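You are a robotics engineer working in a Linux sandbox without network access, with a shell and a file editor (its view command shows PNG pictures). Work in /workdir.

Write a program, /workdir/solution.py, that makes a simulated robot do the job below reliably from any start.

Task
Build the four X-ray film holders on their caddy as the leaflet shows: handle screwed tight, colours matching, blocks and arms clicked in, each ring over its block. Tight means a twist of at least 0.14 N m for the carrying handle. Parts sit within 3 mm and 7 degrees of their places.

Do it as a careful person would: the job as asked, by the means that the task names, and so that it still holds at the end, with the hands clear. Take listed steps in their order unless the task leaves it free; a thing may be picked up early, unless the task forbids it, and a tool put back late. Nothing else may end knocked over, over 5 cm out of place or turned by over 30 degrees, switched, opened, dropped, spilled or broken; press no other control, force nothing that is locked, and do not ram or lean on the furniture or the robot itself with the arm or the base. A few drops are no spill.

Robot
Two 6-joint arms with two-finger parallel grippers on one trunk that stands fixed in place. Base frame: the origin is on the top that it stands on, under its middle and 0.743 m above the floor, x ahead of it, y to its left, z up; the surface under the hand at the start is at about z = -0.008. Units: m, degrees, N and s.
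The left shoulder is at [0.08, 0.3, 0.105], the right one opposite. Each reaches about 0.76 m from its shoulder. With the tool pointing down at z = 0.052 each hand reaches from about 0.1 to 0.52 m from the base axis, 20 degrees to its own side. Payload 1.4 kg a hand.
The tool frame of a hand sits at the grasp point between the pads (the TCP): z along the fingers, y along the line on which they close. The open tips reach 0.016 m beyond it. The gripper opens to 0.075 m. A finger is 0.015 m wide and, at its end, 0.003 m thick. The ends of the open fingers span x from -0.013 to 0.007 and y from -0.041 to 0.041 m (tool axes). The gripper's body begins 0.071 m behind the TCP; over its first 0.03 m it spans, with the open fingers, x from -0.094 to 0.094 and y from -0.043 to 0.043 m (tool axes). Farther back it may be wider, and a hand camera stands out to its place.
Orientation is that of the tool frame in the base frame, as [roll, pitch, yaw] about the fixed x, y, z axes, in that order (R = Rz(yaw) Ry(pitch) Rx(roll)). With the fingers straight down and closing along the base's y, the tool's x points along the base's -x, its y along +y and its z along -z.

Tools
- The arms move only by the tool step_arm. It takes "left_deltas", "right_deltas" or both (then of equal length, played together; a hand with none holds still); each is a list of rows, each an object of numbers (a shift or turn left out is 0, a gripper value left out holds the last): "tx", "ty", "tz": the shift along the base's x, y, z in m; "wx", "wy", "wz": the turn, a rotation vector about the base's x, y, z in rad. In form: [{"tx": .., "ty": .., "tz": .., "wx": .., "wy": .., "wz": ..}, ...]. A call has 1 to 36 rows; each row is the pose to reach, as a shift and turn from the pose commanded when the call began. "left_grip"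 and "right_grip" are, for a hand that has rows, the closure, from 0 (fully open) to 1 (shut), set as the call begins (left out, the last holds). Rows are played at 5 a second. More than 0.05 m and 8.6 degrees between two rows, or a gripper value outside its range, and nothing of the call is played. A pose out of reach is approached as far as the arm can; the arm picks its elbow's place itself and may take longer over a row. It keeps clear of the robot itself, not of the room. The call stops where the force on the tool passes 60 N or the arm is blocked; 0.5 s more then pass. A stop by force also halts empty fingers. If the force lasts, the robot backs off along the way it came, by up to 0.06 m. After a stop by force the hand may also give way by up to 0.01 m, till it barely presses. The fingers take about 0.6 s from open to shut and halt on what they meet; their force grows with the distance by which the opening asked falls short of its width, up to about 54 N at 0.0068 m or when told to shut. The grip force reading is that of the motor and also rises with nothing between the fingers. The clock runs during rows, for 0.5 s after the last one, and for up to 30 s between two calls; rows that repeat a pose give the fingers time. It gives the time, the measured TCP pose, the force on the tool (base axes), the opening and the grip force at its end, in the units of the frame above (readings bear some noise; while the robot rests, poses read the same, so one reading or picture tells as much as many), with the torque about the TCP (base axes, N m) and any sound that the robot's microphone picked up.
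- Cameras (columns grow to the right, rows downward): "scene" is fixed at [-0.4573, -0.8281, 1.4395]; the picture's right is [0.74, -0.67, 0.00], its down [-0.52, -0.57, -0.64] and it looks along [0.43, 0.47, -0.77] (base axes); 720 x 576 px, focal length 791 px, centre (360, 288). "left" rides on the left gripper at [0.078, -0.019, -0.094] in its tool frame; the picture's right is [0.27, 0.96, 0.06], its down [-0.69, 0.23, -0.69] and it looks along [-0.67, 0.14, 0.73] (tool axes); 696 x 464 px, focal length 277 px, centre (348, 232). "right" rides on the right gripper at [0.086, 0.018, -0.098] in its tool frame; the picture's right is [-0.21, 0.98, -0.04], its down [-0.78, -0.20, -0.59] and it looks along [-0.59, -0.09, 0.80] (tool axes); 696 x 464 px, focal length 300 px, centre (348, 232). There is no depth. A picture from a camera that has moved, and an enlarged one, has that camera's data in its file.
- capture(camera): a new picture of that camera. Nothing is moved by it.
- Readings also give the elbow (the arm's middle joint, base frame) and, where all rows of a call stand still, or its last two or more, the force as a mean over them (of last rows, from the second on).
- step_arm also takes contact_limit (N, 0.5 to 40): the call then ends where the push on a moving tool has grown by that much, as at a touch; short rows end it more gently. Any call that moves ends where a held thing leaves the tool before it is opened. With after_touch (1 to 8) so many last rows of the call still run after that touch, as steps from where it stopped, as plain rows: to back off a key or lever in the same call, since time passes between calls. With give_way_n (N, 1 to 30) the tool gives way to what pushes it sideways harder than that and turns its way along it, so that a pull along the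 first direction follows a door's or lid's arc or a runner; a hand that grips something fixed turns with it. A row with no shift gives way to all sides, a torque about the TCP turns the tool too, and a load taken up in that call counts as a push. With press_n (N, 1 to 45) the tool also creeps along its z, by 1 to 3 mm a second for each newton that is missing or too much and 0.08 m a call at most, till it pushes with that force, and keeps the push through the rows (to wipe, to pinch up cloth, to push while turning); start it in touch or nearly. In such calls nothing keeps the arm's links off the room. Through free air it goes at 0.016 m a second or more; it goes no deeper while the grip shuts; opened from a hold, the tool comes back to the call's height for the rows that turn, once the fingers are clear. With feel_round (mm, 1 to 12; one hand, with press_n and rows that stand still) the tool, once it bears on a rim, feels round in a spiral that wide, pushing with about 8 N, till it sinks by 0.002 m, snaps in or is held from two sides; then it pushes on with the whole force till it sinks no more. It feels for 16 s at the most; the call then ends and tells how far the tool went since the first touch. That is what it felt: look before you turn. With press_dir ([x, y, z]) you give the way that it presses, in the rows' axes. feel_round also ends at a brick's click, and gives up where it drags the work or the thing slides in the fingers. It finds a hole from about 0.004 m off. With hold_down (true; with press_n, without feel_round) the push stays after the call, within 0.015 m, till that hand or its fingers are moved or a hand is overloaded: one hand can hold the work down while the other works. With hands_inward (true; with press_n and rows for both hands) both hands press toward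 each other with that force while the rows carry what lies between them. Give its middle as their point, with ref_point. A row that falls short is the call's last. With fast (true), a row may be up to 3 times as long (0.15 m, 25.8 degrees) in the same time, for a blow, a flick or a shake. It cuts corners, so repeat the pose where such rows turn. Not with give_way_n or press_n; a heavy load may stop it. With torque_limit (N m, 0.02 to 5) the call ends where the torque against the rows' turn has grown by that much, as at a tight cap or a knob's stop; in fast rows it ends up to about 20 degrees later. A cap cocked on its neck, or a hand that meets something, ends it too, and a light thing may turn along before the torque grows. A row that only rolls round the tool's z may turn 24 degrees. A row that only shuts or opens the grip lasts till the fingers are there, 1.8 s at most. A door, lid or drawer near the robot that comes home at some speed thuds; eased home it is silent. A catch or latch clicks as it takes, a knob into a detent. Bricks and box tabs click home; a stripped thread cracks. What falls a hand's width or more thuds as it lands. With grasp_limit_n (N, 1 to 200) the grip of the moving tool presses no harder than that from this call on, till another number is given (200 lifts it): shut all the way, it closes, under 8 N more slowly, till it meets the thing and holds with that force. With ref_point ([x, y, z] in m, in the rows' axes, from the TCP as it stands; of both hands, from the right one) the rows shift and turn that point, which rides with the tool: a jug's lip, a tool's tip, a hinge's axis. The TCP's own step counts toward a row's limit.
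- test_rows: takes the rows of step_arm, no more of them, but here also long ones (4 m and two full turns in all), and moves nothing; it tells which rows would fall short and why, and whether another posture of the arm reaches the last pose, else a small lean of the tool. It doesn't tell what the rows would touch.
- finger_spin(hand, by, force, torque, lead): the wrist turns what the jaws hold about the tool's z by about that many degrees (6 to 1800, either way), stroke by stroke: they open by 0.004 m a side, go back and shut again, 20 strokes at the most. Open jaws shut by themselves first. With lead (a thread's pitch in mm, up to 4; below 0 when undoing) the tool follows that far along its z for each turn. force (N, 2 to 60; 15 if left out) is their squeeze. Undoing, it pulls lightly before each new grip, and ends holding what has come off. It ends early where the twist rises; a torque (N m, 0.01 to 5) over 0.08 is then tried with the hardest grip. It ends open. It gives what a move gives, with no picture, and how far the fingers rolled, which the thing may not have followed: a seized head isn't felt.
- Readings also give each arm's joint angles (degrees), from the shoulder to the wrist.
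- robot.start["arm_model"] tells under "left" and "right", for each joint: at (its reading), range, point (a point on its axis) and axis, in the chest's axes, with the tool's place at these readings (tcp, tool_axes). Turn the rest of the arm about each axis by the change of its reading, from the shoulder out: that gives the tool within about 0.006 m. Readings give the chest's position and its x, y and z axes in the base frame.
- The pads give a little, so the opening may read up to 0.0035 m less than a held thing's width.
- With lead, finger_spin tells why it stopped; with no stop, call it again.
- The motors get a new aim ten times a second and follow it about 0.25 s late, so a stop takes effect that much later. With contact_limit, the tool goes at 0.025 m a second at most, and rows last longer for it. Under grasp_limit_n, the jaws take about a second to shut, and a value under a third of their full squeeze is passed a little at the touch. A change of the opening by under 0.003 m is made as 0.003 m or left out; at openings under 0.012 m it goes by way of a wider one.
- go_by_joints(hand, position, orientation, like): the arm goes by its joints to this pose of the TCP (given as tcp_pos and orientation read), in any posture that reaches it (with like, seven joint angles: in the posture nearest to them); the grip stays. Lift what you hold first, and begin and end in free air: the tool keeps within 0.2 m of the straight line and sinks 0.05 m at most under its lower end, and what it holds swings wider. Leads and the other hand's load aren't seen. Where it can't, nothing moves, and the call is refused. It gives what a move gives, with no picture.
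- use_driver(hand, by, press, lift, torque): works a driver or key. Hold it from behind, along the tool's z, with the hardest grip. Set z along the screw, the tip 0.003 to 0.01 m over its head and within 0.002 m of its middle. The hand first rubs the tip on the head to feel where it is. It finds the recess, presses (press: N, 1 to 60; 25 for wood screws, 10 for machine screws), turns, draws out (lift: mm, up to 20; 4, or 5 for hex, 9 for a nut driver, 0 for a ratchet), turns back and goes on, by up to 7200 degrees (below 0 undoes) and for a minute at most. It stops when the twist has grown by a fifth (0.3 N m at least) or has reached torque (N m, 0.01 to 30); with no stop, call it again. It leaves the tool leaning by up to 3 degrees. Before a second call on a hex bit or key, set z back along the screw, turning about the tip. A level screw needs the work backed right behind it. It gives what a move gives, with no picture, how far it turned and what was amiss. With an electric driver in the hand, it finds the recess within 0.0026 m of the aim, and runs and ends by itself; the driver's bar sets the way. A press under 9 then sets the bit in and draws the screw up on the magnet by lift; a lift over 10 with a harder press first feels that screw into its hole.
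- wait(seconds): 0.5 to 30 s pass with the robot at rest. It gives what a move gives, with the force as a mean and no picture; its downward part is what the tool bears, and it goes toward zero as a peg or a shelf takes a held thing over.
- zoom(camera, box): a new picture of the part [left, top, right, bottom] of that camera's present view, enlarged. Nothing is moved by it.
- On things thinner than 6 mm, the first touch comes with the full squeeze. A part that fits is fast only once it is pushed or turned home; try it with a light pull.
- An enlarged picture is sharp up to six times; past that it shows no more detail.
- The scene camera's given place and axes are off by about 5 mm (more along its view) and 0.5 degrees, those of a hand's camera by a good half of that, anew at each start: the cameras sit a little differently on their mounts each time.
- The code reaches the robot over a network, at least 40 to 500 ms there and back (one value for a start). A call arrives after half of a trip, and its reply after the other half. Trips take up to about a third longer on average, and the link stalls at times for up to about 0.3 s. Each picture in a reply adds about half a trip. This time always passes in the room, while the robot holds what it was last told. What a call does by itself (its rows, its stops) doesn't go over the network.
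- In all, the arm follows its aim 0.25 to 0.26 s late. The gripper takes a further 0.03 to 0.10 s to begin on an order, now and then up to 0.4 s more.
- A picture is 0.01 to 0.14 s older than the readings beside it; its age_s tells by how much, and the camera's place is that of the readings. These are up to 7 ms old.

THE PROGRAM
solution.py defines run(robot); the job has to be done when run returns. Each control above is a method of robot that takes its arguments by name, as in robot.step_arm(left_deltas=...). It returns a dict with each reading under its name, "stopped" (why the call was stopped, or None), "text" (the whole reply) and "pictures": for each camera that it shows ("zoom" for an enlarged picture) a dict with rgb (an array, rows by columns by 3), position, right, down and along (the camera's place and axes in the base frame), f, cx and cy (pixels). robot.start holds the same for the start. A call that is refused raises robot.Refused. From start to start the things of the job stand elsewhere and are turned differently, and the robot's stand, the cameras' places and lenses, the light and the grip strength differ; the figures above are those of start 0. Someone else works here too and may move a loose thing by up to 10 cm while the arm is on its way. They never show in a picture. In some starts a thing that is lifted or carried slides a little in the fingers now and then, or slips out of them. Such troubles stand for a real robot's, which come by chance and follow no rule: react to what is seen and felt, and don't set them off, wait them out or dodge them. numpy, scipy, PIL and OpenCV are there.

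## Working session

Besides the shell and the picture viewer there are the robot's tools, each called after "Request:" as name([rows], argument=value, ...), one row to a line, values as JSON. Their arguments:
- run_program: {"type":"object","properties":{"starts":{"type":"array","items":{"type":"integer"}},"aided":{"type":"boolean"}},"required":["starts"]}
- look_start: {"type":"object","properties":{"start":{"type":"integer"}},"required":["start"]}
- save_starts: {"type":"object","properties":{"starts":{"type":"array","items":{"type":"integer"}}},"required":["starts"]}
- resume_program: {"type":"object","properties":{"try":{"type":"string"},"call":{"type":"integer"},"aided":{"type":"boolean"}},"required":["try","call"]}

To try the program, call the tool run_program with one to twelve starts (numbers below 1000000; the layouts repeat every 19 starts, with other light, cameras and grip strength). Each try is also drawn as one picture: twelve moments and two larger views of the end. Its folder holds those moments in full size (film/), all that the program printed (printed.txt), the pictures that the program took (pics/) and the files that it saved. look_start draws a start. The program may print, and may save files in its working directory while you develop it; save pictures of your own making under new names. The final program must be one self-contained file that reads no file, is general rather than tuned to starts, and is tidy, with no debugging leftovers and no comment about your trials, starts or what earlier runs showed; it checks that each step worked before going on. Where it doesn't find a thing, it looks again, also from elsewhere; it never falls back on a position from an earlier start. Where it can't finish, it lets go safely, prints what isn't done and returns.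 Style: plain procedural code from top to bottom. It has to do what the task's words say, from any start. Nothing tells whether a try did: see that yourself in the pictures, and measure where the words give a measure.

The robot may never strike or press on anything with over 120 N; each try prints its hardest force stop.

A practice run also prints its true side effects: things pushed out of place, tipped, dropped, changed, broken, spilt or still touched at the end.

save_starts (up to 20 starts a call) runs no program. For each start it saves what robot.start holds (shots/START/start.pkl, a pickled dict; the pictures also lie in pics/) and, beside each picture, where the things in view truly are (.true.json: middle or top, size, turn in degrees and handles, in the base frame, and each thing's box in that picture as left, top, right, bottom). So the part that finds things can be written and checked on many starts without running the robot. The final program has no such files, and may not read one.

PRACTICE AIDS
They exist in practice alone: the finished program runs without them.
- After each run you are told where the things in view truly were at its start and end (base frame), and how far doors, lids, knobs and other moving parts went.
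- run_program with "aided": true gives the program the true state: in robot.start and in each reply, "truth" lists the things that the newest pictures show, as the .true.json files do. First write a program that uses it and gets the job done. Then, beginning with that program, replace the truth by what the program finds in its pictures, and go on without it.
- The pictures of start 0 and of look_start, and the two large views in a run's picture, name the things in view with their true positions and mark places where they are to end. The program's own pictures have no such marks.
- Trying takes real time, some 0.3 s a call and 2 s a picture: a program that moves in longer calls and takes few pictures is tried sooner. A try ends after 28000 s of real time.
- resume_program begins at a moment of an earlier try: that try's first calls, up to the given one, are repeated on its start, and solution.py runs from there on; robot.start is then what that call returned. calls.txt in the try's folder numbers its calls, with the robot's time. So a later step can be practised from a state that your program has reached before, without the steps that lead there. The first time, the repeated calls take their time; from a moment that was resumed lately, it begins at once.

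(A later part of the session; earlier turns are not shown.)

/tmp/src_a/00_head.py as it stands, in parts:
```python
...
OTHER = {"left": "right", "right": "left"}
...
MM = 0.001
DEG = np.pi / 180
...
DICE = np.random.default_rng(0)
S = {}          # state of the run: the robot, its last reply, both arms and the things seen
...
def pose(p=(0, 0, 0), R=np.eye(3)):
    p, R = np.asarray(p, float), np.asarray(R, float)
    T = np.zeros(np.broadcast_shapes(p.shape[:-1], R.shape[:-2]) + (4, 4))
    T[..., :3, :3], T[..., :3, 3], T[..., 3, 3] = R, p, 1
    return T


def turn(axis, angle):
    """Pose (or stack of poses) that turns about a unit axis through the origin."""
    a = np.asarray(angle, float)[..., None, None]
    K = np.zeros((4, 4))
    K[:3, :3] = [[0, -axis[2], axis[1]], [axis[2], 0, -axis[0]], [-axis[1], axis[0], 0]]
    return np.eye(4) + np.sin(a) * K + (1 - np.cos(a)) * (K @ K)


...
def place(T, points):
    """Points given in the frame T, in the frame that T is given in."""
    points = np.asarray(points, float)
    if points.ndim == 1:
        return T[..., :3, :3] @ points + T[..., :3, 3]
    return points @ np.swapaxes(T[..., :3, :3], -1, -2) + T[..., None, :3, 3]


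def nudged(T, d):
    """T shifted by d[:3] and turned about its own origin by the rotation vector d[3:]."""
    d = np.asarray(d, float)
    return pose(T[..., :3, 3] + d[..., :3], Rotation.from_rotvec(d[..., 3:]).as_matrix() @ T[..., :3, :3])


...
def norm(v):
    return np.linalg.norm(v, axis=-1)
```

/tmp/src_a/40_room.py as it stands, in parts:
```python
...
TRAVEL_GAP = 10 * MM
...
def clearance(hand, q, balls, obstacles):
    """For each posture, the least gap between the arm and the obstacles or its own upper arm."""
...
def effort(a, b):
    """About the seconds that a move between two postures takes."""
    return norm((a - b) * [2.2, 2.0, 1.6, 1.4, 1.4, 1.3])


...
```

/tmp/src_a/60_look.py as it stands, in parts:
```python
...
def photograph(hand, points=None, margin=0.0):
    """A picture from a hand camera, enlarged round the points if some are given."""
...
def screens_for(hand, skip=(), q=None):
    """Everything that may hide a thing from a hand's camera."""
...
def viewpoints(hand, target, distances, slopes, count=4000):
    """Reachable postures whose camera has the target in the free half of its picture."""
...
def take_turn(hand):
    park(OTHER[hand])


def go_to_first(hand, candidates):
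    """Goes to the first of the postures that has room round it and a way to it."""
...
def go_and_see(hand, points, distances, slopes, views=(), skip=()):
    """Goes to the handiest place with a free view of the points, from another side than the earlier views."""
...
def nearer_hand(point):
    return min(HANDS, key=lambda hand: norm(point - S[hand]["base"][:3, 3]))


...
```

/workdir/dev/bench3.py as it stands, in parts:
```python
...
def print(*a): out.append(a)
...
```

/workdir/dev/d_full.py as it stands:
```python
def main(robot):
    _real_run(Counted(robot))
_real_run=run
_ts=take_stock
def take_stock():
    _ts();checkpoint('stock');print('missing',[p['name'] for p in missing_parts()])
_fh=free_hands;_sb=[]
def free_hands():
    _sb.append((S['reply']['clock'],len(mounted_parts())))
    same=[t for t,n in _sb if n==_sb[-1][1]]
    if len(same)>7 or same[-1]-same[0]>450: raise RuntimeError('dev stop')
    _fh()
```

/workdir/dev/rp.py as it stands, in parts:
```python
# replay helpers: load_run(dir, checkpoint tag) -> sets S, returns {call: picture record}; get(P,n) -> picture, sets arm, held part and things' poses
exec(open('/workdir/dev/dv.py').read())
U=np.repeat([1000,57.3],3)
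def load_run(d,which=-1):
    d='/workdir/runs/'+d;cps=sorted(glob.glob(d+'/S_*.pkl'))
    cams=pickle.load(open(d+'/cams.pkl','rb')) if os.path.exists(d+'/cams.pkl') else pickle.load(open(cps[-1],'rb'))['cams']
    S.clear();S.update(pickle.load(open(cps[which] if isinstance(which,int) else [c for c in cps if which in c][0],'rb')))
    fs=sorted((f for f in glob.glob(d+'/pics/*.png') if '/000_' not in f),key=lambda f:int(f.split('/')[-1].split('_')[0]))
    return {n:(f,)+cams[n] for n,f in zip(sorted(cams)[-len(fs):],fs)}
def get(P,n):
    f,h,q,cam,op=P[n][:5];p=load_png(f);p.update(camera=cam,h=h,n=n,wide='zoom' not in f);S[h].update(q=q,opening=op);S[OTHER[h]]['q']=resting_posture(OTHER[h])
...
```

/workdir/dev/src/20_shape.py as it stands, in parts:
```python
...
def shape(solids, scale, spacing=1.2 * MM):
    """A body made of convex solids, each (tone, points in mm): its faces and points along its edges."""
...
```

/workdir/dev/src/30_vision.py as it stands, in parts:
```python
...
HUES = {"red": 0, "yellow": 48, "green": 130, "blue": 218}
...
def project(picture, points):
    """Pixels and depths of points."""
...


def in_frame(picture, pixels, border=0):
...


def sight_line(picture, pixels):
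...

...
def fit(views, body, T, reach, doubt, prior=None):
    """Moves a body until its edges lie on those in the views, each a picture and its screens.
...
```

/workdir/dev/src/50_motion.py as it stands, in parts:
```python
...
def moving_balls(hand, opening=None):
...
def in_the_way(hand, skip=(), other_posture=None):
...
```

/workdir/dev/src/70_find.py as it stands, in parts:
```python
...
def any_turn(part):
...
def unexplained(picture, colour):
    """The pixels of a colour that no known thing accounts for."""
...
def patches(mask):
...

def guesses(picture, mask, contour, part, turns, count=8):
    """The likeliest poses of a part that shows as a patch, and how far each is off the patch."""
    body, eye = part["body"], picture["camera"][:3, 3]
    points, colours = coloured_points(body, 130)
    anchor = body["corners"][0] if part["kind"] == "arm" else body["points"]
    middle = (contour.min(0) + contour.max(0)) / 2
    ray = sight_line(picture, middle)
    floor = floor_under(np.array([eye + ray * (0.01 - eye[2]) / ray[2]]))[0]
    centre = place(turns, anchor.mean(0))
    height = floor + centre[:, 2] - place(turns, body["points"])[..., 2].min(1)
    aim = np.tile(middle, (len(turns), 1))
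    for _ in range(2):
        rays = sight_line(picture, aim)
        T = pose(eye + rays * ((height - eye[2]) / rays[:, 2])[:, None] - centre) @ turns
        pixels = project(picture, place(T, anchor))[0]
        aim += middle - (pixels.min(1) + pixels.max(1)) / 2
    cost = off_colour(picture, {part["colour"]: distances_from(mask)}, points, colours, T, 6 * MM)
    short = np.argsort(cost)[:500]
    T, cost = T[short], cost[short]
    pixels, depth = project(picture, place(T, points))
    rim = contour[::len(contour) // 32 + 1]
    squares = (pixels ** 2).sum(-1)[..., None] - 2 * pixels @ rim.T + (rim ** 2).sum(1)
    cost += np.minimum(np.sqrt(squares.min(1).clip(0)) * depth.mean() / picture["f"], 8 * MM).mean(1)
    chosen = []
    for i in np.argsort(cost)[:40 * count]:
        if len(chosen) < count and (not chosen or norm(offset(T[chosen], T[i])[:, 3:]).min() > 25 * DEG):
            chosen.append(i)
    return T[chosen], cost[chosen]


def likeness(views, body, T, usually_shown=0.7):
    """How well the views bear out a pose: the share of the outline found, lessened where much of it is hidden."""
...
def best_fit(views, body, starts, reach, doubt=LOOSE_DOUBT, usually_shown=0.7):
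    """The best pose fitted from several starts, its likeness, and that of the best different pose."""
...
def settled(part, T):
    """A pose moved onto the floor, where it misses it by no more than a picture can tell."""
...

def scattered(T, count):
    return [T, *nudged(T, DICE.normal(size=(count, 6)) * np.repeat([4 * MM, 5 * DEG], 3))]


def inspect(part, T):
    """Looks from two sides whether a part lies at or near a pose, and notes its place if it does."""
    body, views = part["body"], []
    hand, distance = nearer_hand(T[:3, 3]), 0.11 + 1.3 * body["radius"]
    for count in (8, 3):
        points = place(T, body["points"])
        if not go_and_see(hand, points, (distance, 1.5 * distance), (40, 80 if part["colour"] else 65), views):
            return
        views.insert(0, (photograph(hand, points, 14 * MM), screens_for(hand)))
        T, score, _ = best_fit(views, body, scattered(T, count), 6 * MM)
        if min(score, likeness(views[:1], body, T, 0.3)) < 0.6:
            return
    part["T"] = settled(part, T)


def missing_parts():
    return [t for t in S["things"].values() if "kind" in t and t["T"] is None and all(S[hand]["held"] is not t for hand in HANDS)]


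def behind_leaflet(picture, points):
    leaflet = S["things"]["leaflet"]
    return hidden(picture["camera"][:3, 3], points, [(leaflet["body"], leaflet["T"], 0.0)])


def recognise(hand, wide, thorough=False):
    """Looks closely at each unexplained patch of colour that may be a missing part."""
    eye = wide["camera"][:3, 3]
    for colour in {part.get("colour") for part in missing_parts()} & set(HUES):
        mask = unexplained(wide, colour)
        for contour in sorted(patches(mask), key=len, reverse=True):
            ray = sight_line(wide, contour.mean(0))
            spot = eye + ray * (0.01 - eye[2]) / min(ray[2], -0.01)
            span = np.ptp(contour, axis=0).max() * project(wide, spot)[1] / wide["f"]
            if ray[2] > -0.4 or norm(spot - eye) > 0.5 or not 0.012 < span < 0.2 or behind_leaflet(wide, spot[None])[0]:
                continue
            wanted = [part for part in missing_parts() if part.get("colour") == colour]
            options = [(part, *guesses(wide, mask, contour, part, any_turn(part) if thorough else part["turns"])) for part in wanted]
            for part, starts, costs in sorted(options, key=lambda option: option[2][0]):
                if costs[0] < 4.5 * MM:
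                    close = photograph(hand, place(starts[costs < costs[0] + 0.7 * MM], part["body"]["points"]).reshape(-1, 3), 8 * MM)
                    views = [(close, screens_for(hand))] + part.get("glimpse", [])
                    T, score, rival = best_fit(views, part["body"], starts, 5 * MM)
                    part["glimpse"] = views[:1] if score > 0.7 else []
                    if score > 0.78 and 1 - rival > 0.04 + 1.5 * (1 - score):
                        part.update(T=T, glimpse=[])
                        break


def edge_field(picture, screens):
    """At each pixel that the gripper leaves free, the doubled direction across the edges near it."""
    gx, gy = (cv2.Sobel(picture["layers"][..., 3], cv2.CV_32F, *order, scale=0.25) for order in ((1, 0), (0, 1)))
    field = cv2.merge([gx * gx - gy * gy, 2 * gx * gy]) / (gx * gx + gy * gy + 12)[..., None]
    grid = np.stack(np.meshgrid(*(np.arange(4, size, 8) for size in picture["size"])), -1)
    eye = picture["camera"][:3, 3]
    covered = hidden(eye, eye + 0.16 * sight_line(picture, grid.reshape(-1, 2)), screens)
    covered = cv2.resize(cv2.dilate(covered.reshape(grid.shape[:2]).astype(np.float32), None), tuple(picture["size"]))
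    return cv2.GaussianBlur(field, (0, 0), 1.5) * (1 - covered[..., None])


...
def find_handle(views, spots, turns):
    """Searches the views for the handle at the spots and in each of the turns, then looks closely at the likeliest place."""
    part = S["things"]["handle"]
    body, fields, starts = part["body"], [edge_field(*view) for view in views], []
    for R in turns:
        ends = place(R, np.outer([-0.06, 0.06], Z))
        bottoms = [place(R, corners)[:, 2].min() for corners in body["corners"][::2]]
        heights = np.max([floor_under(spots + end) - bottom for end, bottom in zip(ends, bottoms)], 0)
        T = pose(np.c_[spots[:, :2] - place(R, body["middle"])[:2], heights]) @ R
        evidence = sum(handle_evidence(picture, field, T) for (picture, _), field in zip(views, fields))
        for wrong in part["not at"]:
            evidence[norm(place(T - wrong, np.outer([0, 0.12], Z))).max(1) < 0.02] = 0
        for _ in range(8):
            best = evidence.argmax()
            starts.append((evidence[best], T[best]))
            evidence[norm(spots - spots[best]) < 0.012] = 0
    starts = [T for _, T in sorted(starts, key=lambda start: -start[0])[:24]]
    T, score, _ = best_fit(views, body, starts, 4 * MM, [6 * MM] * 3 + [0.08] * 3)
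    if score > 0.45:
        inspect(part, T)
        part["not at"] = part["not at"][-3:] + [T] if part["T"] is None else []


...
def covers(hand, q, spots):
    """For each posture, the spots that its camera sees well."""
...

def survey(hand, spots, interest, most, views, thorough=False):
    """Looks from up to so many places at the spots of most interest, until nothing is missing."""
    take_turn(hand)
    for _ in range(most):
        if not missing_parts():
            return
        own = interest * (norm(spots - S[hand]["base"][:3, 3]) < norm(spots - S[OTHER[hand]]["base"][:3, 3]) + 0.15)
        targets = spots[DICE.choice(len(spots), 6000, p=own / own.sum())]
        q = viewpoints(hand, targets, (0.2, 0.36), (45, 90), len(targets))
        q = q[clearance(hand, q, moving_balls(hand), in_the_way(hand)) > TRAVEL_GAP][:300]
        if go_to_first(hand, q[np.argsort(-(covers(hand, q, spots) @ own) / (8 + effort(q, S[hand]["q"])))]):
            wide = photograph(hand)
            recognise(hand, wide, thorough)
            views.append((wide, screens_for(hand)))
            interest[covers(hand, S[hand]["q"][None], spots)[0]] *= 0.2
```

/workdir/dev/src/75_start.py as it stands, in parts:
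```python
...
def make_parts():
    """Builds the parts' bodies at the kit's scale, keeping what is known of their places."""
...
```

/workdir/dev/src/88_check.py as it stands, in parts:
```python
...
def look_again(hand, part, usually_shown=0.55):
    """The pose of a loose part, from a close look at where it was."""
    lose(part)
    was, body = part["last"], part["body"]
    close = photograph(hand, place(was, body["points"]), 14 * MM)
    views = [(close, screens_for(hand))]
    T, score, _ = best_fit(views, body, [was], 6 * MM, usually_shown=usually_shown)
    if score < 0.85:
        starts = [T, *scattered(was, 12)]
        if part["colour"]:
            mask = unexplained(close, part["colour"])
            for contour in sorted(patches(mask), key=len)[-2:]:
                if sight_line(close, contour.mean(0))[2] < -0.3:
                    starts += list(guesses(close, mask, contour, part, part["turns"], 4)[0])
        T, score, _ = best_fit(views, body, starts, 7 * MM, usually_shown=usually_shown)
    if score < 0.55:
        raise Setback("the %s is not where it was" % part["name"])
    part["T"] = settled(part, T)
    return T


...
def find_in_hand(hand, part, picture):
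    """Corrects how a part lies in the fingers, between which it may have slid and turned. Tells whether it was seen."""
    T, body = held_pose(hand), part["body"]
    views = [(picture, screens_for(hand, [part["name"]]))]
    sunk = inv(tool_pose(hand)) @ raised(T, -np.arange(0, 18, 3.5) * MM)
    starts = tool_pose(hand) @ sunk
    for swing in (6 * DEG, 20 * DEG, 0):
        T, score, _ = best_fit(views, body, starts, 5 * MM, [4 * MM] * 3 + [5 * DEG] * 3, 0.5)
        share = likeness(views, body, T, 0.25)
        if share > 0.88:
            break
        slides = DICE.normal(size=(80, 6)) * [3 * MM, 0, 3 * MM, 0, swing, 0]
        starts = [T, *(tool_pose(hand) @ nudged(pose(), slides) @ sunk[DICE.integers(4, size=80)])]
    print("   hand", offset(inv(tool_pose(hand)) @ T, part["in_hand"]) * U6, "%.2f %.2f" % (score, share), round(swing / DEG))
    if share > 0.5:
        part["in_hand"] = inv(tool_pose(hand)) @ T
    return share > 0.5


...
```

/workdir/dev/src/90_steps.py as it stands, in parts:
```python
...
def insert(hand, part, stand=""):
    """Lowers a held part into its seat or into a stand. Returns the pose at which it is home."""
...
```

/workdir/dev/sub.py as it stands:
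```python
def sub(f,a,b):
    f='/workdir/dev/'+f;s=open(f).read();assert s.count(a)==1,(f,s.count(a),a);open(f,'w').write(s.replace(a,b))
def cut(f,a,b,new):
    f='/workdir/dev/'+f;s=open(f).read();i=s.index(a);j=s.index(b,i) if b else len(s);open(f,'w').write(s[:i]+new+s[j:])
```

```bash
cd /workdir/dev; python3 - <<'EOF'
from sub import *
f='src/70_find.py'
sub(f,'''        for _ in range(8):
            best = evidence.argmax()''','''        for _ in range(8 + 16 // len(turns)):
            best = evidence.argmax()''')
sub(f,'''        inspect(part, T)
        part["not at"] = part["not at"][-3:] + [T] if part["T"] is None else []
''','''        inspect(part, T)
    part["not at"] = part["not at"][-2:] + [T] if part["T"] is None else []
''')
sub(f,'''        if min(score, likeness(views[:1], body, T, 0.3)) < 0.6:
''','''        alone = fit(views[:1], body, T, 3 * MM, [2 * MM] * 3 + [2 * DEG] * 3)[0]
        if score < 0.55 or likeness(views[:1], body, alone, 0.3) < 0.62:
''')
EOF
for s in 7 9; do echo "# $s"; grep -E "fit \['[a-z]+ ring'\]|missing" ../runs/029_start$s/log.txt | awk '$3<125' | cut -c11-110 | tr -s ' ' | sed "s/fit //; s/ring//; s/[]['']//g"; done | head -70
```

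```text
# 7
 34 red  0.97 0.85  440.93 -407.1 -1.69 up 0. 0. 1.
 44 green  0.96 0.94  264.21 -439.68 -7.45 up -0.09 0.12 0.99
 57 yellow  0.98 0.97 311.58 259.61 -0.9  up  0.01 -0.01 1. 
 61 yellow  0.95 0.89 311.38 259.73 -3.37 up -0.02 -0.01 1. 
 64 yellow  0.67 0.61 311.07 259.86 4.95 up  0.04 0.01 -1. 
 72 yellow  0.98 0.91 311.74 258.9 -2.06 up -0.01 -0. 1. 
 79 green  0.76 0.66  263.97 -439.03 -9.11 up -0.09 0.14 0.99
 84 green  0.84 0.83  264.46 -438.51 -3.54 up -0.09 -0.14 -0.99
 89 green  0.72 0.64  263.73 -438.67 -7.98 up -0.12 0.1 0.99
 94 green  0.71 0.59  263.76 -438.95 -8.36 up -0.12 0.12 0.99
117 missing blue , green ring
# 9
 32 red  0.94 0.88 271.26 391.38 -1.09 up -0. -0. 1.
 36 blue  0.69 0.49 450.48 337.43 12.5  up  0.19 -0.01 -0.98
 52 yellow  0.81 0.71  344.13 -358.99 -1.21 up -0. 0. 1.
 57 green  0.87 0.86  178.84 -384.39 3.66 up  0.16 -0.03 0.99
 62 green  0.97 0.83  171.39 -386.19 3.66 up  0.15 -0.06 0.99
 68 yellow  0.69 0.54  343.99 -358.77 -2.12 up  0.01 -0. 1. 
 73 yellow  0.84 0.74  343.57 -359.08 -0.21 up  0.01 -0.01 1. 
 81 red  0.97 0.86 271.33 391.49 -1.22 up -0. -0. 1.
 87 blue  0.80 0.40 457.7 362.38 6.12 up 0.16 0.1 0.98
100 yellow  0.09 0.09  387.78 -382.8 13.79 up -0.44 0.9 -0.01
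103 yellow  0.86 0.79  343.39 -359.36 -3.93 up -0.06 0.02 1. 
120 missing yellow 
```

```bash
cd /workdir/dev; ./show 3 0.6 029_start9 52 73 103; cp /tmp/m.png /tmp/m1.png; ./show 3 0.6 029_start7 44 84 89; python3 -c "
import cv2,numpy as np
a,b=cv2.imread('/tmp/m1.png'),cv2.imread('/tmp/m.png');w=min(a.shape[1],b.shape[1]);cv2.imwrite('/tmp/m.png',np.vstack([a[:,:w],b[:,:w]]))"
```

```text
(no output)
```

View /tmp/m.png

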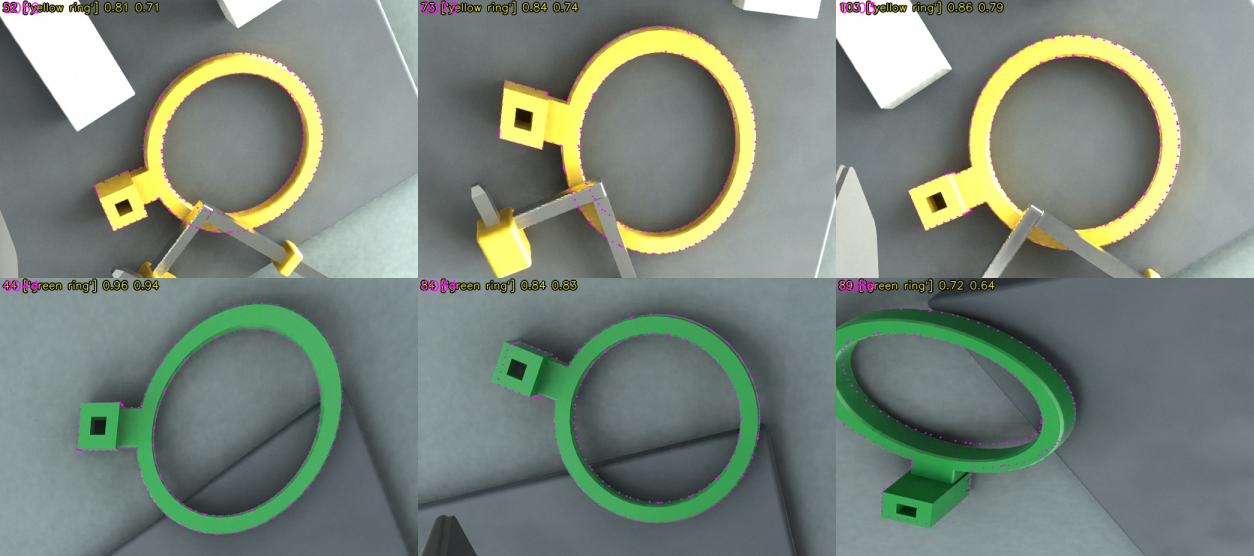

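```bash
cd /workdir/dev; grep -E "fit \['blue ring'\]| blue ring$| green ring$" ../runs/029_start7/log.txt | head -5| cut -c6-110; cat > t4.py <<'EOF'
exec(open('rp.py').read())
P=load_run('029_start7','stock');make_parts()
import json
TR=np.array({t['name']:t for c in ('scene','left','right') for t in json.load(open(f'/workdir/shots/7/pics/000_{c}.true.json'))['things']}['blue aiming ring']['centre']);print(TR)
for n in sorted(P):
    if 30<n<118 and 'zoom' not in P[n][0]:
        p=get(P,n);u=project(p,TR)[0];print(n,p['h'],u.round(),in_frame(p,u),covers(p['h'],S[p['h']]['q'][None],TR[None])[0],end=' | ')
EOF
python3 t4.py; grep -n -A8 "def add_thing" src/*.py | cut -d- -f3-
```

```text
1216 631 blue ring
1242 646   fit ['blue ring'] 0.93 0.86 [352.72 395.76  -1.44] up [-0.04  0.16 -0.99]
1270 663   fit ['blue ring'] 0.96 0.89 [353.2  392.35  -4.57] up [-0.02 -0.17  0.99]
1275 665   fit ['blue ring'] 0.85 0.00 [352.17 392.21  -5.6 ] up [-0.04 -0.15  0.99]
1275 665   fit ['blue ring'] 0.85 0.81 [352.13 392.41  -4.73] up [-0.02 -0.13  0.99]
[0.32 0.39 0.  ]
33 right [594. 145.] True [False] | 39 right [527. 155.] True [False] | 43 right [577. 421.] True [False] | 46 right [444. 259.] True [False] | 52 left [290. -28.] False [False] | 55 left [211.  76.] True [ True] | 59 left [341. 170.] True [ True] | 63 left [ 0. 17.] True [False] | 67 left [397. 335.] True [False] | 71 left [449. 312.] True [False] | 74 left [426. 114.] True [ True] | 78 right [1027.  304.] False [False] | 81 right [560. 368.] True [False] | 83 right [422. 512.] False [False] | 86 right [710. 166.] False [False] | 88 right [586. 226.] True [False] | 91 right [ 1105. -2511.] False [False] | 93 right [824. 379.] False [False] | 97 left [301. 214.] True [False] | 99 left [370. 221.] True [False] | 101 left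 [562. -38.] False [False] | 103 left [437. 265.] True [False] | 106 left [349. 457.] True [False] | 109 left [-604254. -277006.] False [False] | 113 right [ 4219. -6896.] False [False] | 116 right [-156. -813.] False [False] | src/40_room.py:7:def add_thing(name, body, T, **facts):
    S["things"][name] = dict(name=name, body=body, T=T, **facts)
    return S["things"][name]


def arm_bulk(hand, q=None):
    frames = link_frames(hand, S[hand]["q"] if q is None else q)
    return [(body, frames[k]) for k, body in LINK_BULK.items()]
```

```bash
cd /workdir/dev; ./show 3 0.6 029_start7 59r 74r 99r 646 663 665
```

```text
(no output)
```

View /tmp/m.png

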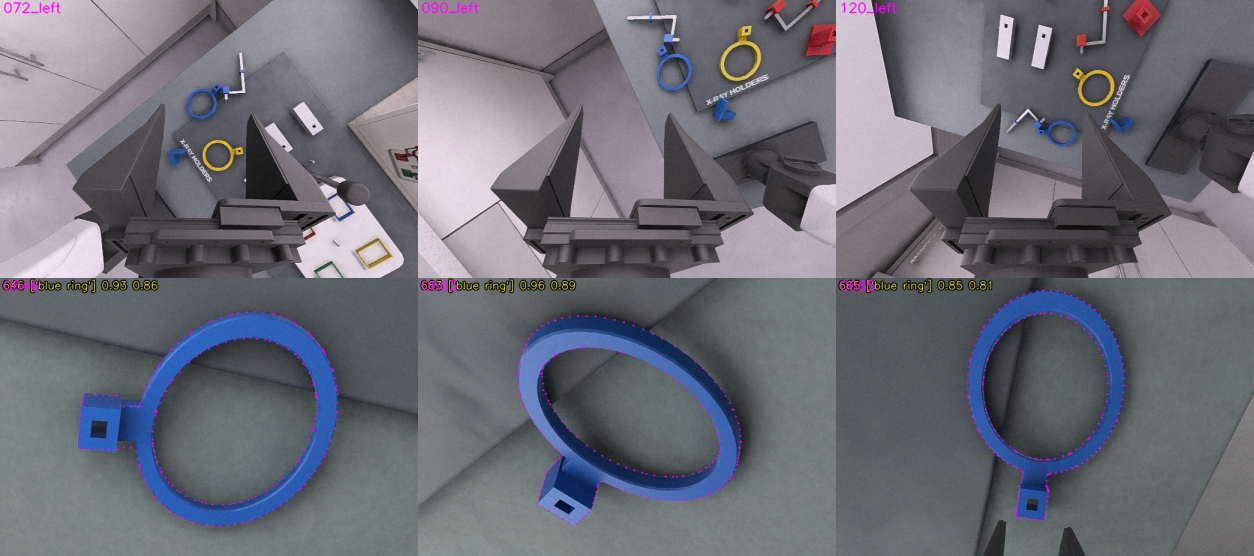

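```bash
cd /workdir/dev; grep -n -A14 "def ring_solids" src/25_models.py | cut -d- -f2-; python3 - <<'EOF'
from sub import *
f='src/70_find.py'
cut(f,'def scattered(T, count):','def missing_parts','''def scattered(T, count):
    return [T, *nudged(T, DICE.normal(size=(count, 6)) * np.repeat([4 * MM, 5 * DEG], 3))]


def poses_to_try(picture, part, T):
    """Poses round a given one, and those that the largest patches of the part's colour suggest."""
    starts = scattered(T, 10)
    if part["kind"] == "ring":
        starts += scattered(T @ pose(8 * MM * Z) @ turn(X, np.pi), 3)
    if part["colour"]:
        mask = unexplained(picture, part["colour"])
        for contour in sorted(patches(mask), key=len)[-2:]:
            if sight_line(picture, contour.mean(0))[2] < -0.3:
                starts += list(guesses(picture, mask, contour, part, part["turns"], 4)[0])
    return starts


def inspect(part, T):
    """Looks from two sides whether a part lies at or near a pose, and notes its place if it does."""
    body, views = part["body"], []
    hand, distance = nearer_hand(T[:3, 3]), 0.11 + 1.3 * body["radius"]
    for first in (True, False):
        points = place(T, body["points"])
        if not go_and_see(hand, points, (distance, 1.5 * distance), (38, 65), views):
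            return
        views.insert(0, (photograph(hand, points, 14 * MM), screens_for(hand)))
        T, score, _ = best_fit(views, body, poses_to_try(views[0][0], part, T) if first else scattered(T, 3), 6 * MM)
        alone = fit(views[:1], body, T, 3 * MM, [2 * MM] * 3 + [2 * DEG] * 3)[0]
        if score < 0.55 or likeness(views[:1], body, alone, 0.3) < 0.62:
            return
    part["T"] = settled(part, T)


''')
cut(f,'def recognise(hand','def edge_field','''def recognise(hand, wide, thorough):
    """Looks closely at each unexplained patch of colour that may be a missing part. Returns the finds that are in doubt."""
    eye, in_doubt = wide["camera"][:3, 3], []
    for colour in sorted({part["colour"] for part in missing_parts()} & set(HUES)):
        mask = unexplained(wide, colour)
        for contour in sorted(patches(mask), key=len, reverse=True):
            ray = sight_line(wide, contour.mean(0))
            spot = eye + ray * (0.01 - eye[2]) / min(ray[2], -0.01)
            span = np.ptp(contour, axis=0).max() * project(wide, spot)[1] / wide["f"]
            if ray[2] > -0.4 or norm(spot - eye) > 0.5 or not 0.012 < span < 0.2 or behind_leaflet(wide, spot[None])[0]:
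                continue
            wanted = [part for part in missing_parts() if part["colour"] == colour]
            options = [(part, *guesses(wide, mask, contour, part, any_turn(part) if thorough else part["turns"])) for part in wanted]
            for part, starts, costs in sorted(options, key=lambda option: option[2][0]):
                if costs[0] > 4.5 * MM:
                    break
                close = photograph(hand, place(starts[costs < costs[0] + 0.7 * MM], part["body"]["points"]).reshape(-1, 3), 8 * MM)
                T, score, rival = best_fit([(close, screens_for(hand))], part["body"], starts, 5 * MM)
                # Seen along its axis, a ring looks the same either way up.
                two_faced = part["kind"] == "ring" and abs(ray @ T[:3, 2]) > 0.93
                if score > 0.78 and score - rival > 0.04 + 0.5 * (1 - score) and not two_faced:
                    part["T"] = T
                    break
                if score > 0.7:
                    in_doubt.append((part, T))
    return in_doubt


''')
cut(f,'def survey(hand',None,'''def survey(hand, spots, interest, most, views, thorough=False):
    """Looks from up to so many places at the spots of most interest, until nothing is missing."""
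    for _ in range(most):
        if not missing_parts():
            return
        take_turn(hand)
        own = interest * (norm(spots - S[hand]["base"][:3, 3]) < norm(spots - S[OTHER[hand]]["base"][:3, 3]) + 0.15)
        targets = spots[DICE.choice(len(spots), 6000, p=own / own.sum())]
        q = viewpoints(hand, targets, (0.2, 0.36), (45, 90), len(targets))
        q = q[clearance(hand, q, moving_balls(hand), in_the_way(hand)) > TRAVEL_GAP][:300]
        if go_to_first(hand, q[np.argsort(-(covers(hand, q, spots) @ own) / (8 + effort(q, S[hand]["q"])))]):
            views.append((photograph(hand), screens_for(hand)))
            interest[covers(hand, S[hand]["q"][None], spots)[0]] *= 0.2
            for part, T in recognise(hand, views[-1][0], thorough):
                if part["T"] is None:
                    inspect(part, T)


''')
sub('src/88_check.py','''        starts = [T, *scattered(was, 12)]
        if part["colour"]:
            mask = unexplained(close, part["colour"])
            for contour in sorted(patches(mask), key=len)[-2:]:
                if sight_line(close, contour.mean(0))[2] < -0.3:
                    starts += list(guesses(close, mask, contour, part, part["turns"], 4)[0])
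        T, score, _ = best_fit(views, body, starts, 7 * MM, usually_shown=usually_shown)
''','''        T, score, _ = best_fit(views, body, [T, *poses_to_try(close, part, was)], 7 * MM, usually_shown=usually_shown)
''')
EOF
sed -n 1,72p src/60_look.py; sed -n 87,137p src/60_look.py | grep -n -A16 "def off_colour\|def coloured_points" | cut -d- -f2-
```

```text
34:def ring_solids(colour):
    middle, angles = -POST_OUT - CRANK, np.linspace(0, 2 * np.pi, 33)
    wall = [[(middle + r * np.cos(a), r * np.sin(a), z) for r in (28, 34) for a in pair for z in (0, 5)]
            for pair in zip(angles, angles[1:])]
    return [(colour, points) for points in [square(0, 6.9, (0, 13.7)), box((middle + 32, -6), (-6, 6), (0, 5))] + wall]


def handle_solids():
    return [("steel", lathe([(11, 0), (11, 3.5), (7.5, 9.4)], 96)), ("steel", lathe([(5.2, 8), (5.2, 116)])),
            ("dark", lathe([(12, 115.5), (14, 117.5), (14, 130), (12, 132)]))]


def caddy_solids():
    arc = np.linspace(0, np.pi / 2, 4)
    plate = [(sx * (70 + r * np.cos(a)), sy * (85 + r * np.sin(a)), z) for sx, sy in CORNER.values() for a in arc
# ---------------------------------------------------------------- looking

def camera_pose(shot):
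    axes = np.array([shot["right"], shot["down"], shot["along"]]).T
    return pose(shot["position"], Rotation.from_matrix(axes).as_matrix())


def lens(hand, q=None):
    """The hand camera's wide view, without a picture."""
    return dict(S[hand]["lens"], camera=forward(hand, S[hand]["q"] if q is None else q) @ S[hand]["mount"])


def photograph(hand, points=None, margin=0.0):
    """A picture from a hand camera, enlarged round the points if some are given."""
    view, enlargement = lens(hand), 1
    if points is not None:
        pixels, depth = project(view, points)
        rim = margin * view["f"] / np.median(depth)
        low, high = np.clip([pixels.min(0) - rim, pixels.max(0) + rim], 0, view["size"])
        enlargement = min((view["size"] / (high - low + 1)).min(), 6)
    if enlargement < 1.15:
        return prepared(listen(S["robot"].capture(camera=hand))["pictures"][hand], view["camera"])
    span = view["size"] / enlargement
    corner = np.clip((low + high - span) / 2, 0, view["size"] - span)
    frame = [int(round(v)) for v in np.r_[corner, corner + span]]
    return prepared(listen(S["robot"].zoom(camera=hand, box=frame))["pictures"]["zoom"], view["camera"])


def screens_standing(skip=()):
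    return [(body, T, 1.5 * MM) for body, T in standing(tuple(skip) + ("table", "board", "unknown", "leaflet"))]


def screens_for(hand, skip=(), q=None):
    """Everything that may hide a thing from a hand's camera."""
    frames = link_frames(hand, S[hand]["q"] if q is None else q)
    screens = screens_standing(skip)
    screens += [(body, T, 0.0) for body, T in arm_bulk(OTHER[hand]) + [(LINK_BULK[1], frames[1])]]
    screens.append((shape(finger_solids(S[hand]["opening"] / MM), 1.0, 1.0), frames[6], 1.2 * MM))
    held = S[hand]["held"]
    if held and held["name"] not in skip:
        screens.append((held["body"], frames[6] @ held["in_hand"], 1.0 * MM))
    return screens


def viewpoints(hand, target, distances, slopes, count=4000):
    """Reachable postures whose camera has the target in the free half of its picture."""
    view = dict(S[hand]["lens"], camera=pose())
    rays = sight_line(view, DICE.uniform([0.35, 0.18], [0.65, 0.32], (count, 2)) * view["size"])
    aim = Rotation.from_rotvec(unit(np.cross(rays, Z)) * np.arccos(rays[:, 2:])).as_matrix()
    heading, roll = DICE.uniform(-np.pi, np.pi, (2, count))
    cameras = (pose(target) @ turn(Z, heading) @ turn(Y, (90 + DICE.uniform(*slopes, count)) * DEG)
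               @ turn(Z, roll) @ pose(-DICE.uniform(*distances, (count, 1)) * Z, aim))
    q, room = postures(hand, cameras @ inv(S[hand]["mount"]))
    return q[room > 3 * DEG]


def take_turn(hand):
    park(OTHER[hand])


def go_to_first(hand, candidates):
    """Goes to the first of the postures that has room round it and a way to it."""
    roomy = candidates[clearance(hand, candidates, moving_balls(hand), in_the_way(hand)) > TRAVEL_GAP]
    for q in roomy[:4]:
        try:
            travel(hand, q)
            return True
        except Setback as setback:
            print(setback)
    return False


10:def coloured_points(body, count):
    """Points on a body's coloured solids, and their colours."""
    index = np.flatnonzero(np.isin(body["tones"][body["owner"]], list(HUES)))
    index = np.random.default_rng(0).permutation(index)[:count]
    return body["at"][index], body["tones"][body["owner"][index]]


def distances_from(mask):
    return cv2.distanceTransform(1 - mask, cv2.DIST_L2, 3)


21:def off_colour(picture, distances, points, colours, T, limit):
    """For each pose, how far the points lie from patches of their colours, on average."""
    pixels, depth = project(picture, place(T, points))
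    inside = in_frame(picture, pixels)
    column, row = np.clip(pixels + 0.5, 0, picture["size"] - 1).astype(int).transpose(2, 0, 1)
    far = np.zeros(depth.shape)
    for colour, image in distances.items():
        far[:, colours == colour] = image[row[:, colours == colour], column[:, colours == colour]]
    return np.where(inside, np.minimum(far * depth / picture["f"], limit), 0.7 * limit).mean(1)


def annealed(cost, T, spread, rounds=8):
    """The pose of least cost near T, by ever narrower random tries."""
    for k in range(rounds):
        tries = np.r_[[T], nudged(T, DICE.normal(size=(400, 6)) * spread * 0.68 ** k)]
        T = tries[cost(tries).argmin()]
    return T
```

```bash
cd /workdir/dev; sed -i 's/T @ pose(8 \* MM \* Z) @ turn(X, np.pi)/T @ pose(5 * MM * Z) @ turn(X, np.pi)/' src/70_find.py; ./mk d_full.py; grep -E "fit \['blue" ../runs/029_start7/log.txt | head -6| cut -c6-110; cat > t4.py <<'EOF'
exec(open('rp.py').read())
P=load_run('029_start7','stock');make_parts()
for n in (55,59,74,99):
    p=get(P,n);mask=unexplained(p,'blue');print(n,[k for k in S['things'] if 'blue' in k and S['things'][k]['T'] is not None])
    eye=p['camera'][:3,3]
    for c in sorted(patches(mask),key=len,reverse=True):
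        ray=sight_line(p,c.mean(0));spot=eye+ray*(0.01-eye[2])/min(ray[2],-.01)
        print('  ',len(c),spot,'%.2f %.2f'%(ray[2],norm(spot-eye)),behind_leaflet(p,spot[None]),[round(guesses(p,mask,c,S['things']['blue '+k],S['things']['blue '+k]['turns'])[1][0]*1000,1) for k in ('block','arm','ring')])
EOF
python3 t4.py
```

```text
  79  47   fit ['blue arm'] 0.00 0.00 [  7.57 -16.41  27.79] up [-1.    0.    0.07]
  79  48   fit ['blue arm'] 0.00 0.00 [-27.51 -17.26  27.79] up [-1.    0.    0.07]
  86  53   fit ['blue arm'] 0.25 0.24 [418.   381.33  -9.55] up [0.04 0.9  0.43]
  91  56   fit ['blue block'] 0.98 0.30 [206.75 339.07  10.38] up [-0.29 -0.94 -0.16]
  95  60   fit ['blue arm'] 0.26 0.25 [422.83 379.56  -2.77] up [0.19 0.97 0.12]
 110  68   fit ['blue arm'] 0.00 0.00 [304.97 330.37  35.56] up [-1.    0.    0.07]
55 []
   305 [0.33 0.38 0.01] -0.94 0.32 [False] [np.float64(8.8), np.float64(10.0), np.float64(5.9)]
   126 [0.2  0.33 0.01] -0.93 0.33 [False] [np.float64(2.6), np.float64(5.4), np.float64(6.5)]
   38 [ 0.58 -0.17  0.01] -0.50 0.61 [ True] [np.float64(5.4), np.float64(3.2), np.float64(6.6)]
59 ['blue block']
   218 [0.33 0.38 0.01] -0.97 0.32 [False] [np.float64(8.7), np.float64(9.5), np.float64(5.5)]
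   26 [0.41 0.39 0.01] -0.92 0.34 [False] [np.float64(5.9), np.float64(2.8), np.float64(6.6)]
74 ['blue block']
   267 [0.33 0.39 0.01] -0.97 0.33 [False] [np.float64(8.6), np.float64(8.8), np.float64(5.9)]
   37 [0.41 0.39 0.01] -0.91 0.35 [False] [np.float64(5.8), np.float64(3.9), np.float64(6.2)]
99 ['blue block']
   197 [0.32 0.38 0.01] -0.93 0.33 [False] [np.float64(8.6), np.float64(9.3), np.float64(5.0)]
   21 [0.41 0.38 0.01] -0.90 0.34 [False] [np.float64(6.0), np.float64(2.5), np.float64(6.6)]
```

```bash
cd /workdir/dev; python3 - <<'EOF'
from sub import *
f='src/70_find.py'
sub(f,'''def guesses(picture, mask, contour, part, turns, count=8):''','''def landmark(mask, contour, part):
    """The pixel in the middle of a patch, or of the hole in it, and the part's points that surround that middle."""
    corners = part["body"]["corners"]
    holes = patches(cv2.fillPoly(np.zeros_like(mask), [contour.astype(np.int32)], 1) & (1 - mask))
    holes = [hole for hole in holes if len(hole) > 0.3 * len(contour)]
    if part["kind"] == "ring" and holes:
        contour, corners = max(holes, key=len), corners[2:]
    return (contour.min(0) + contour.max(0)) / 2, corners[0] if part["kind"] == "arm" else np.concatenate(corners)


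def guesses(picture, mask, contour, part, turns, count=8):''')
sub(f,'''    anchor = body["corners"][0] if part["kind"] == "arm" else body["points"]
    middle = (contour.min(0) + contour.max(0)) / 2
''','''    middle, anchor = landmark(mask, contour, part)
''')
EOF
./mk d_full.py; python3 t4.py | sed 's/np.float64//g'
```

```text
55 []
   305 [0.33 0.38 0.01] -0.94 0.32 [False] [(8.8), (10.0), (3.9)]
   126 [0.2  0.33 0.01] -0.93 0.33 [False] [(2.6), (5.4), (6.5)]
   38 [ 0.58 -0.17  0.01] -0.50 0.61 [ True] [(5.4), (3.2), (6.6)]
59 ['blue block']
   218 [0.33 0.38 0.01] -0.97 0.32 [False] [(8.7), (9.5), (3.8)]
   26 [0.41 0.39 0.01] -0.92 0.34 [False] [(5.9), (2.8), (6.6)]
74 ['blue block']
   267 [0.33 0.39 0.01] -0.97 0.33 [False] [(8.6), (8.8), (4.1)]
   37 [0.41 0.39 0.01] -0.91 0.35 [False] [(5.8), (3.9), (6.2)]
99 ['blue block']
   197 [0.32 0.38 0.01] -0.93 0.33 [False] [(8.6), (9.3), (3.7)]
   21 [0.41 0.38 0.01] -0.90 0.34 [False] [(6.0), (2.5), (6.6)]
```

```bash
cd /workdir/dev; sed -i 's/if costs\[0\] > 4.5 \* MM:/if costs[0] > 5 * MM:/' src/70_find.py; cat src/50_motion.py | sed -n 1,144p; sed -n 88,130p src/40_room.py
```

```text
# ---------------------------------------------------------------- moving

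SHUT, FULL_OPENING = 0.1 * MM, 75 * MM


def listen(reply):
    S["clicked"] |= any(word in (reply.get("heard") or "") for word in ("snap", "click"))
    return reply


def read_arms(reply):
    S["reply"] = listen(reply)
    for hand in HANDS:
        arm = S[hand]
        arm["motors"] = read_joints(hand, reply)
        arm["q"] = arm["motors"] + slip(hand, arm["motors"]) - BACKLASH * arm["heading"]
        arm["opening"] = reply[hand + "_opening"]


def tool_pose(hand):
    return forward(hand, S[hand]["q"])


def hold_still(hand):
    """Sets the command to where the arm is. Rows count from the command, so it has to be known."""
    arm, reply = S[hand], S["reply"]
    arm["command"] = arm["motors"]
    try:
        read_arms(S["robot"].go_by_joints(hand=hand, position=reply[hand + "_tcp_pos"],
                                          orientation=reply[hand + "_orientation"], like=reply[hand + "_joint angles"]))
        arm["adrift"] = bool(S["reply"]["stopped"])
    except S["robot"].Refused:
        arm["adrift"] = True


def play(hand, path, opening=None, **options):
    """Plays postures as rows. Tells whether they were played to their end."""
    arm = S[hand]
    path = np.array(path)
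    path = np.r_[[arm["command"]], np.clip(path - slip(hand, path - slip(hand, path)), *arm["ends"])]
    moves = offset(pose_as_read(hand, path[1:]), pose_as_read(hand, path[:-1]))
    splits = np.maximum(norm(moves[:, :3]) / 0.045, norm(moves[:, 3:]) / (8.2 * DEG)).astype(int)
    path = np.concatenate([np.linspace(a, b, n + 2 + (n > 1))[1:] for a, b, n in zip(path, path[1:], splits)])
    if opening is not None:
        options[hand + "_grip"] = float(np.clip(1 - opening / FULL_OPENING, 0, 1))
    for first in range(0, len(path), 36):
        piece = path[first:first + 36]
        rows = offset(pose_as_read(hand, piece), pose_as_read(hand, arm["command"]))
        for step in np.diff(np.r_[[arm["command"]], piece], axis=0):
            arm["heading"] = np.clip(arm["heading"] + step / (0.5 * DEG), -1, 1)
        options[hand + "_deltas"] = [dict(zip(("tx", "ty", "tz", "wx", "wy", "wz"), row)) for row in rows.tolist()]
        try:
            read_arms(S["robot"].step_arm(**options))
        except S["robot"].Refused as refusal:
            print("Refused:", refusal)
            return False
        arm["command"] = piece[-1]
        if S["reply"]["stopped"] or re.search(r"out of reach.*\b%d \(row" % len(piece), S["reply"]["text"]):
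            S[OTHER[hand]].update(command=S[OTHER[hand]]["motors"], adrift=True)
            hold_still(hand)
            return False
    return True


def commanded(hand):
    return S[hand]["command"] + slip(hand, S[hand]["command"])


def paced(hand, corners, step):
    """Postures along a way from the commanded one, slowing toward each corner."""
    path, a = [], commanded(hand)
    for b in corners:
        fine = np.linspace(a, b, 41)
        T = forward(hand, fine)
        moves = offset(T[1:], T[:-1])
        load = np.maximum(norm(moves[:, :3]) / step, norm(moves[:, 3:]) / (8 * DEG))
        load = np.r_[0, np.cumsum(np.maximum(load, np.abs(b - a).max() / 40 / (10 * DEG)))]
        marks = np.linspace(0, load[-1], int(load[-1]) + 2)[1:]
        marks = np.r_[0.4 * marks[0], marks[:-1], marks[-1] - 0.3 * marks[0], marks[-1]]
        path += [a + (b - a) * share for share in np.interp(marks, load, np.linspace(0, 1, 41))]
        a = b
    return path


def play_in_air(hand, path, opening=None):
    """Plays postures on which the arm is to touch nothing, so that the joints keep close behind their commands."""
    played = play(hand, path, opening)
    behind = (S[hand]["command"] - S[hand]["motors"]) / DEG
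    if S[hand]["adrift"] or np.abs(behind).max() > 4 or behind[1] + behind[2] > 3.4:
        played &= S[hand]["adrift"]
        hold_still(hand)
    if not played:
        raise Setback("the %s arm did not get where it was sent" % hand)


def moving_balls(hand, opening=None):
    held = S[hand]["held"]
    return tool_balls(hand, S[hand]["opening"] if opening is None else opening, held and (held["body"], held["in_hand"]))


def in_the_way(hand, skip=(), other_posture=None):
    return standing(skip) + arm_bulk(OTHER[hand], other_posture)


def way_out(T):
    """The direction in which the fingers leave a grasp: upward, along the pads."""
    return unit(Z - T[..., :3, 1] * T[..., 2:3, 1] * 0.999)


def back_off(hand, balls, least=0.0):
    """Lifts a hand, as far as it can, by the least height or until the balls on it have room. Tells whether they have."""
    T, heights = tool_pose(hand), np.arange(0, least + 5 * MM if least else 0.105, 6 * MM)
    q, room = postures(hand, pose(np.outer(heights, Z if S[hand]["held"] else way_out(T))) @ T)
    passing, gaps = (clearance(hand, np.nan_to_num(q), b, in_the_way(hand)) for b in (moving_balls(hand), balls))
    open_way = ((room > -DEG) & (passing > min(passing[0] - 3 * MM, 0))).cumprod()
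    best = np.argmax(open_way + (heights if least else np.minimum(gaps, TRAVEL_GAP) - 0.03 * heights))
    if best:
        play(hand, q[:best + 1])
    return gaps[best] > 3 * MM


def travel(hand, goal, opening=None):
    """Goes to a posture through free air, and sets the fingers on the way."""
    openings = [None] if opening is None else np.linspace(S[hand]["opening"], opening, 3)
    balls = np.concatenate([moving_balls(hand, between) for between in openings])
    cramped = not back_off(hand, balls) and opening is not None
    corners = None if cramped else route(hand, goal, balls, in_the_way(hand))
    if corners is None and effort(goal, resting_posture(hand)) > 0:
        park(hand)
        corners = route(hand, goal, balls, in_the_way(hand))
    if corners is None:
        raise Setback("no clear way for the %s arm" % hand)
    play_in_air(hand, paced(hand, corners, 0.035), opening)


def resting_posture(hand):
    return np.array([0.3 * np.sign(S[hand]["base"][1, 3]), -0.15, -0.15, 1.1, 0, 0])


def park(hand):
    if effort(S[hand]["q"], resting_posture(hand)) > 0.4:
        travel(hand, resting_posture(hand))




def route(hand, goal, balls, obstacles):
    """Postures to pass on a clear way to the goal, or None."""
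    start = S[hand]["q"]
    ends = np.minimum(clearance(hand, np.array([start, goal]), balls, obstacles) - 1.5 * MM, TRAVEL_GAP)

    def clear(a, b):
        a, b = np.broadcast_arrays(np.atleast_2d(a), np.atleast_2d(b))
        good = np.ones(len(a), bool)
        for spacing in (0.5, 0.07):
            legs = [np.linspace(a[i], b[i], int(effort(a[i], b[i]) / spacing) + 3)[1:-1] for i in np.flatnonzero(good)]
            if legs:
                q, leg = np.concatenate(legs), np.repeat(np.flatnonzero(good), [len(l) for l in legs])
                need = np.minimum(ends[0] + 0.02 * effort(q, start), ends[1] + 0.02 * effort(q, goal))
                good[leg[clearance(hand, q, balls, obstacles) < np.minimum(need, TRAVEL_GAP + 4 * MM)]] = False
        return good

    if clear(start, goal)[0]:
        return [goal]
    trees = [[[start]], [[goal]]]
    for spread in (0.15, 0.3, 0.15, 0.5, 0.3, 0.7):
        for tree, other in (trees, trees[::-1]):
            stems = [tree[i] for i in DICE.integers(len(tree), size=60)]
            roots = np.array([stem[-1] for stem in stems])
            lifted = inverse(hand, raised(forward(hand, roots), DICE.uniform(0.01, 0.1, 60)))
            lifted = np.where(np.isnan(lifted).any(1, keepdims=True), roots - [0, 0.1, 0.1, 0.15, 0, 0], lifted)
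            pull = DICE.uniform(-0.5, 0.8, (60, 1)).clip(0) * (other[0][0] - roots)
            tips = lifted + pull + spread * DICE.uniform(0, 1, (60, 1)) * DICE.normal([0, -0.5, -0.5, -0.5, 0, 0], 1, (60, 6))
            usable = np.flatnonzero(joint_room(hand, tips - S[hand]["offsets"]) > 0)[:30]
            tree += [stems[i] + [tips[i]] for i in usable[clear(roots[usable], tips[usable])]]
        ways = [a + b[::-1] for a in trees[0] for b in trees[1]]
        joints = [(a[-1], b[-1]) for a in trees[0] for b in trees[1]]
        lengths = np.array([effort(np.array(w[1:]), np.array(w[:-1])).sum() + 0.2 * len(w) for w in ways])
        order = np.argsort(lengths * DICE.uniform(1, 1 + spread, len(ways)))
        for batch in (order[:12], order[12:60]):
            if len(batch):
                open_ways = batch[clear(*np.array([joints[i] for i in batch]).swapaxes(0, 1))]
                if len(open_ways):
                    return ways[min(open_ways, key=lambda i: lengths[i])][1:]
    return None
```

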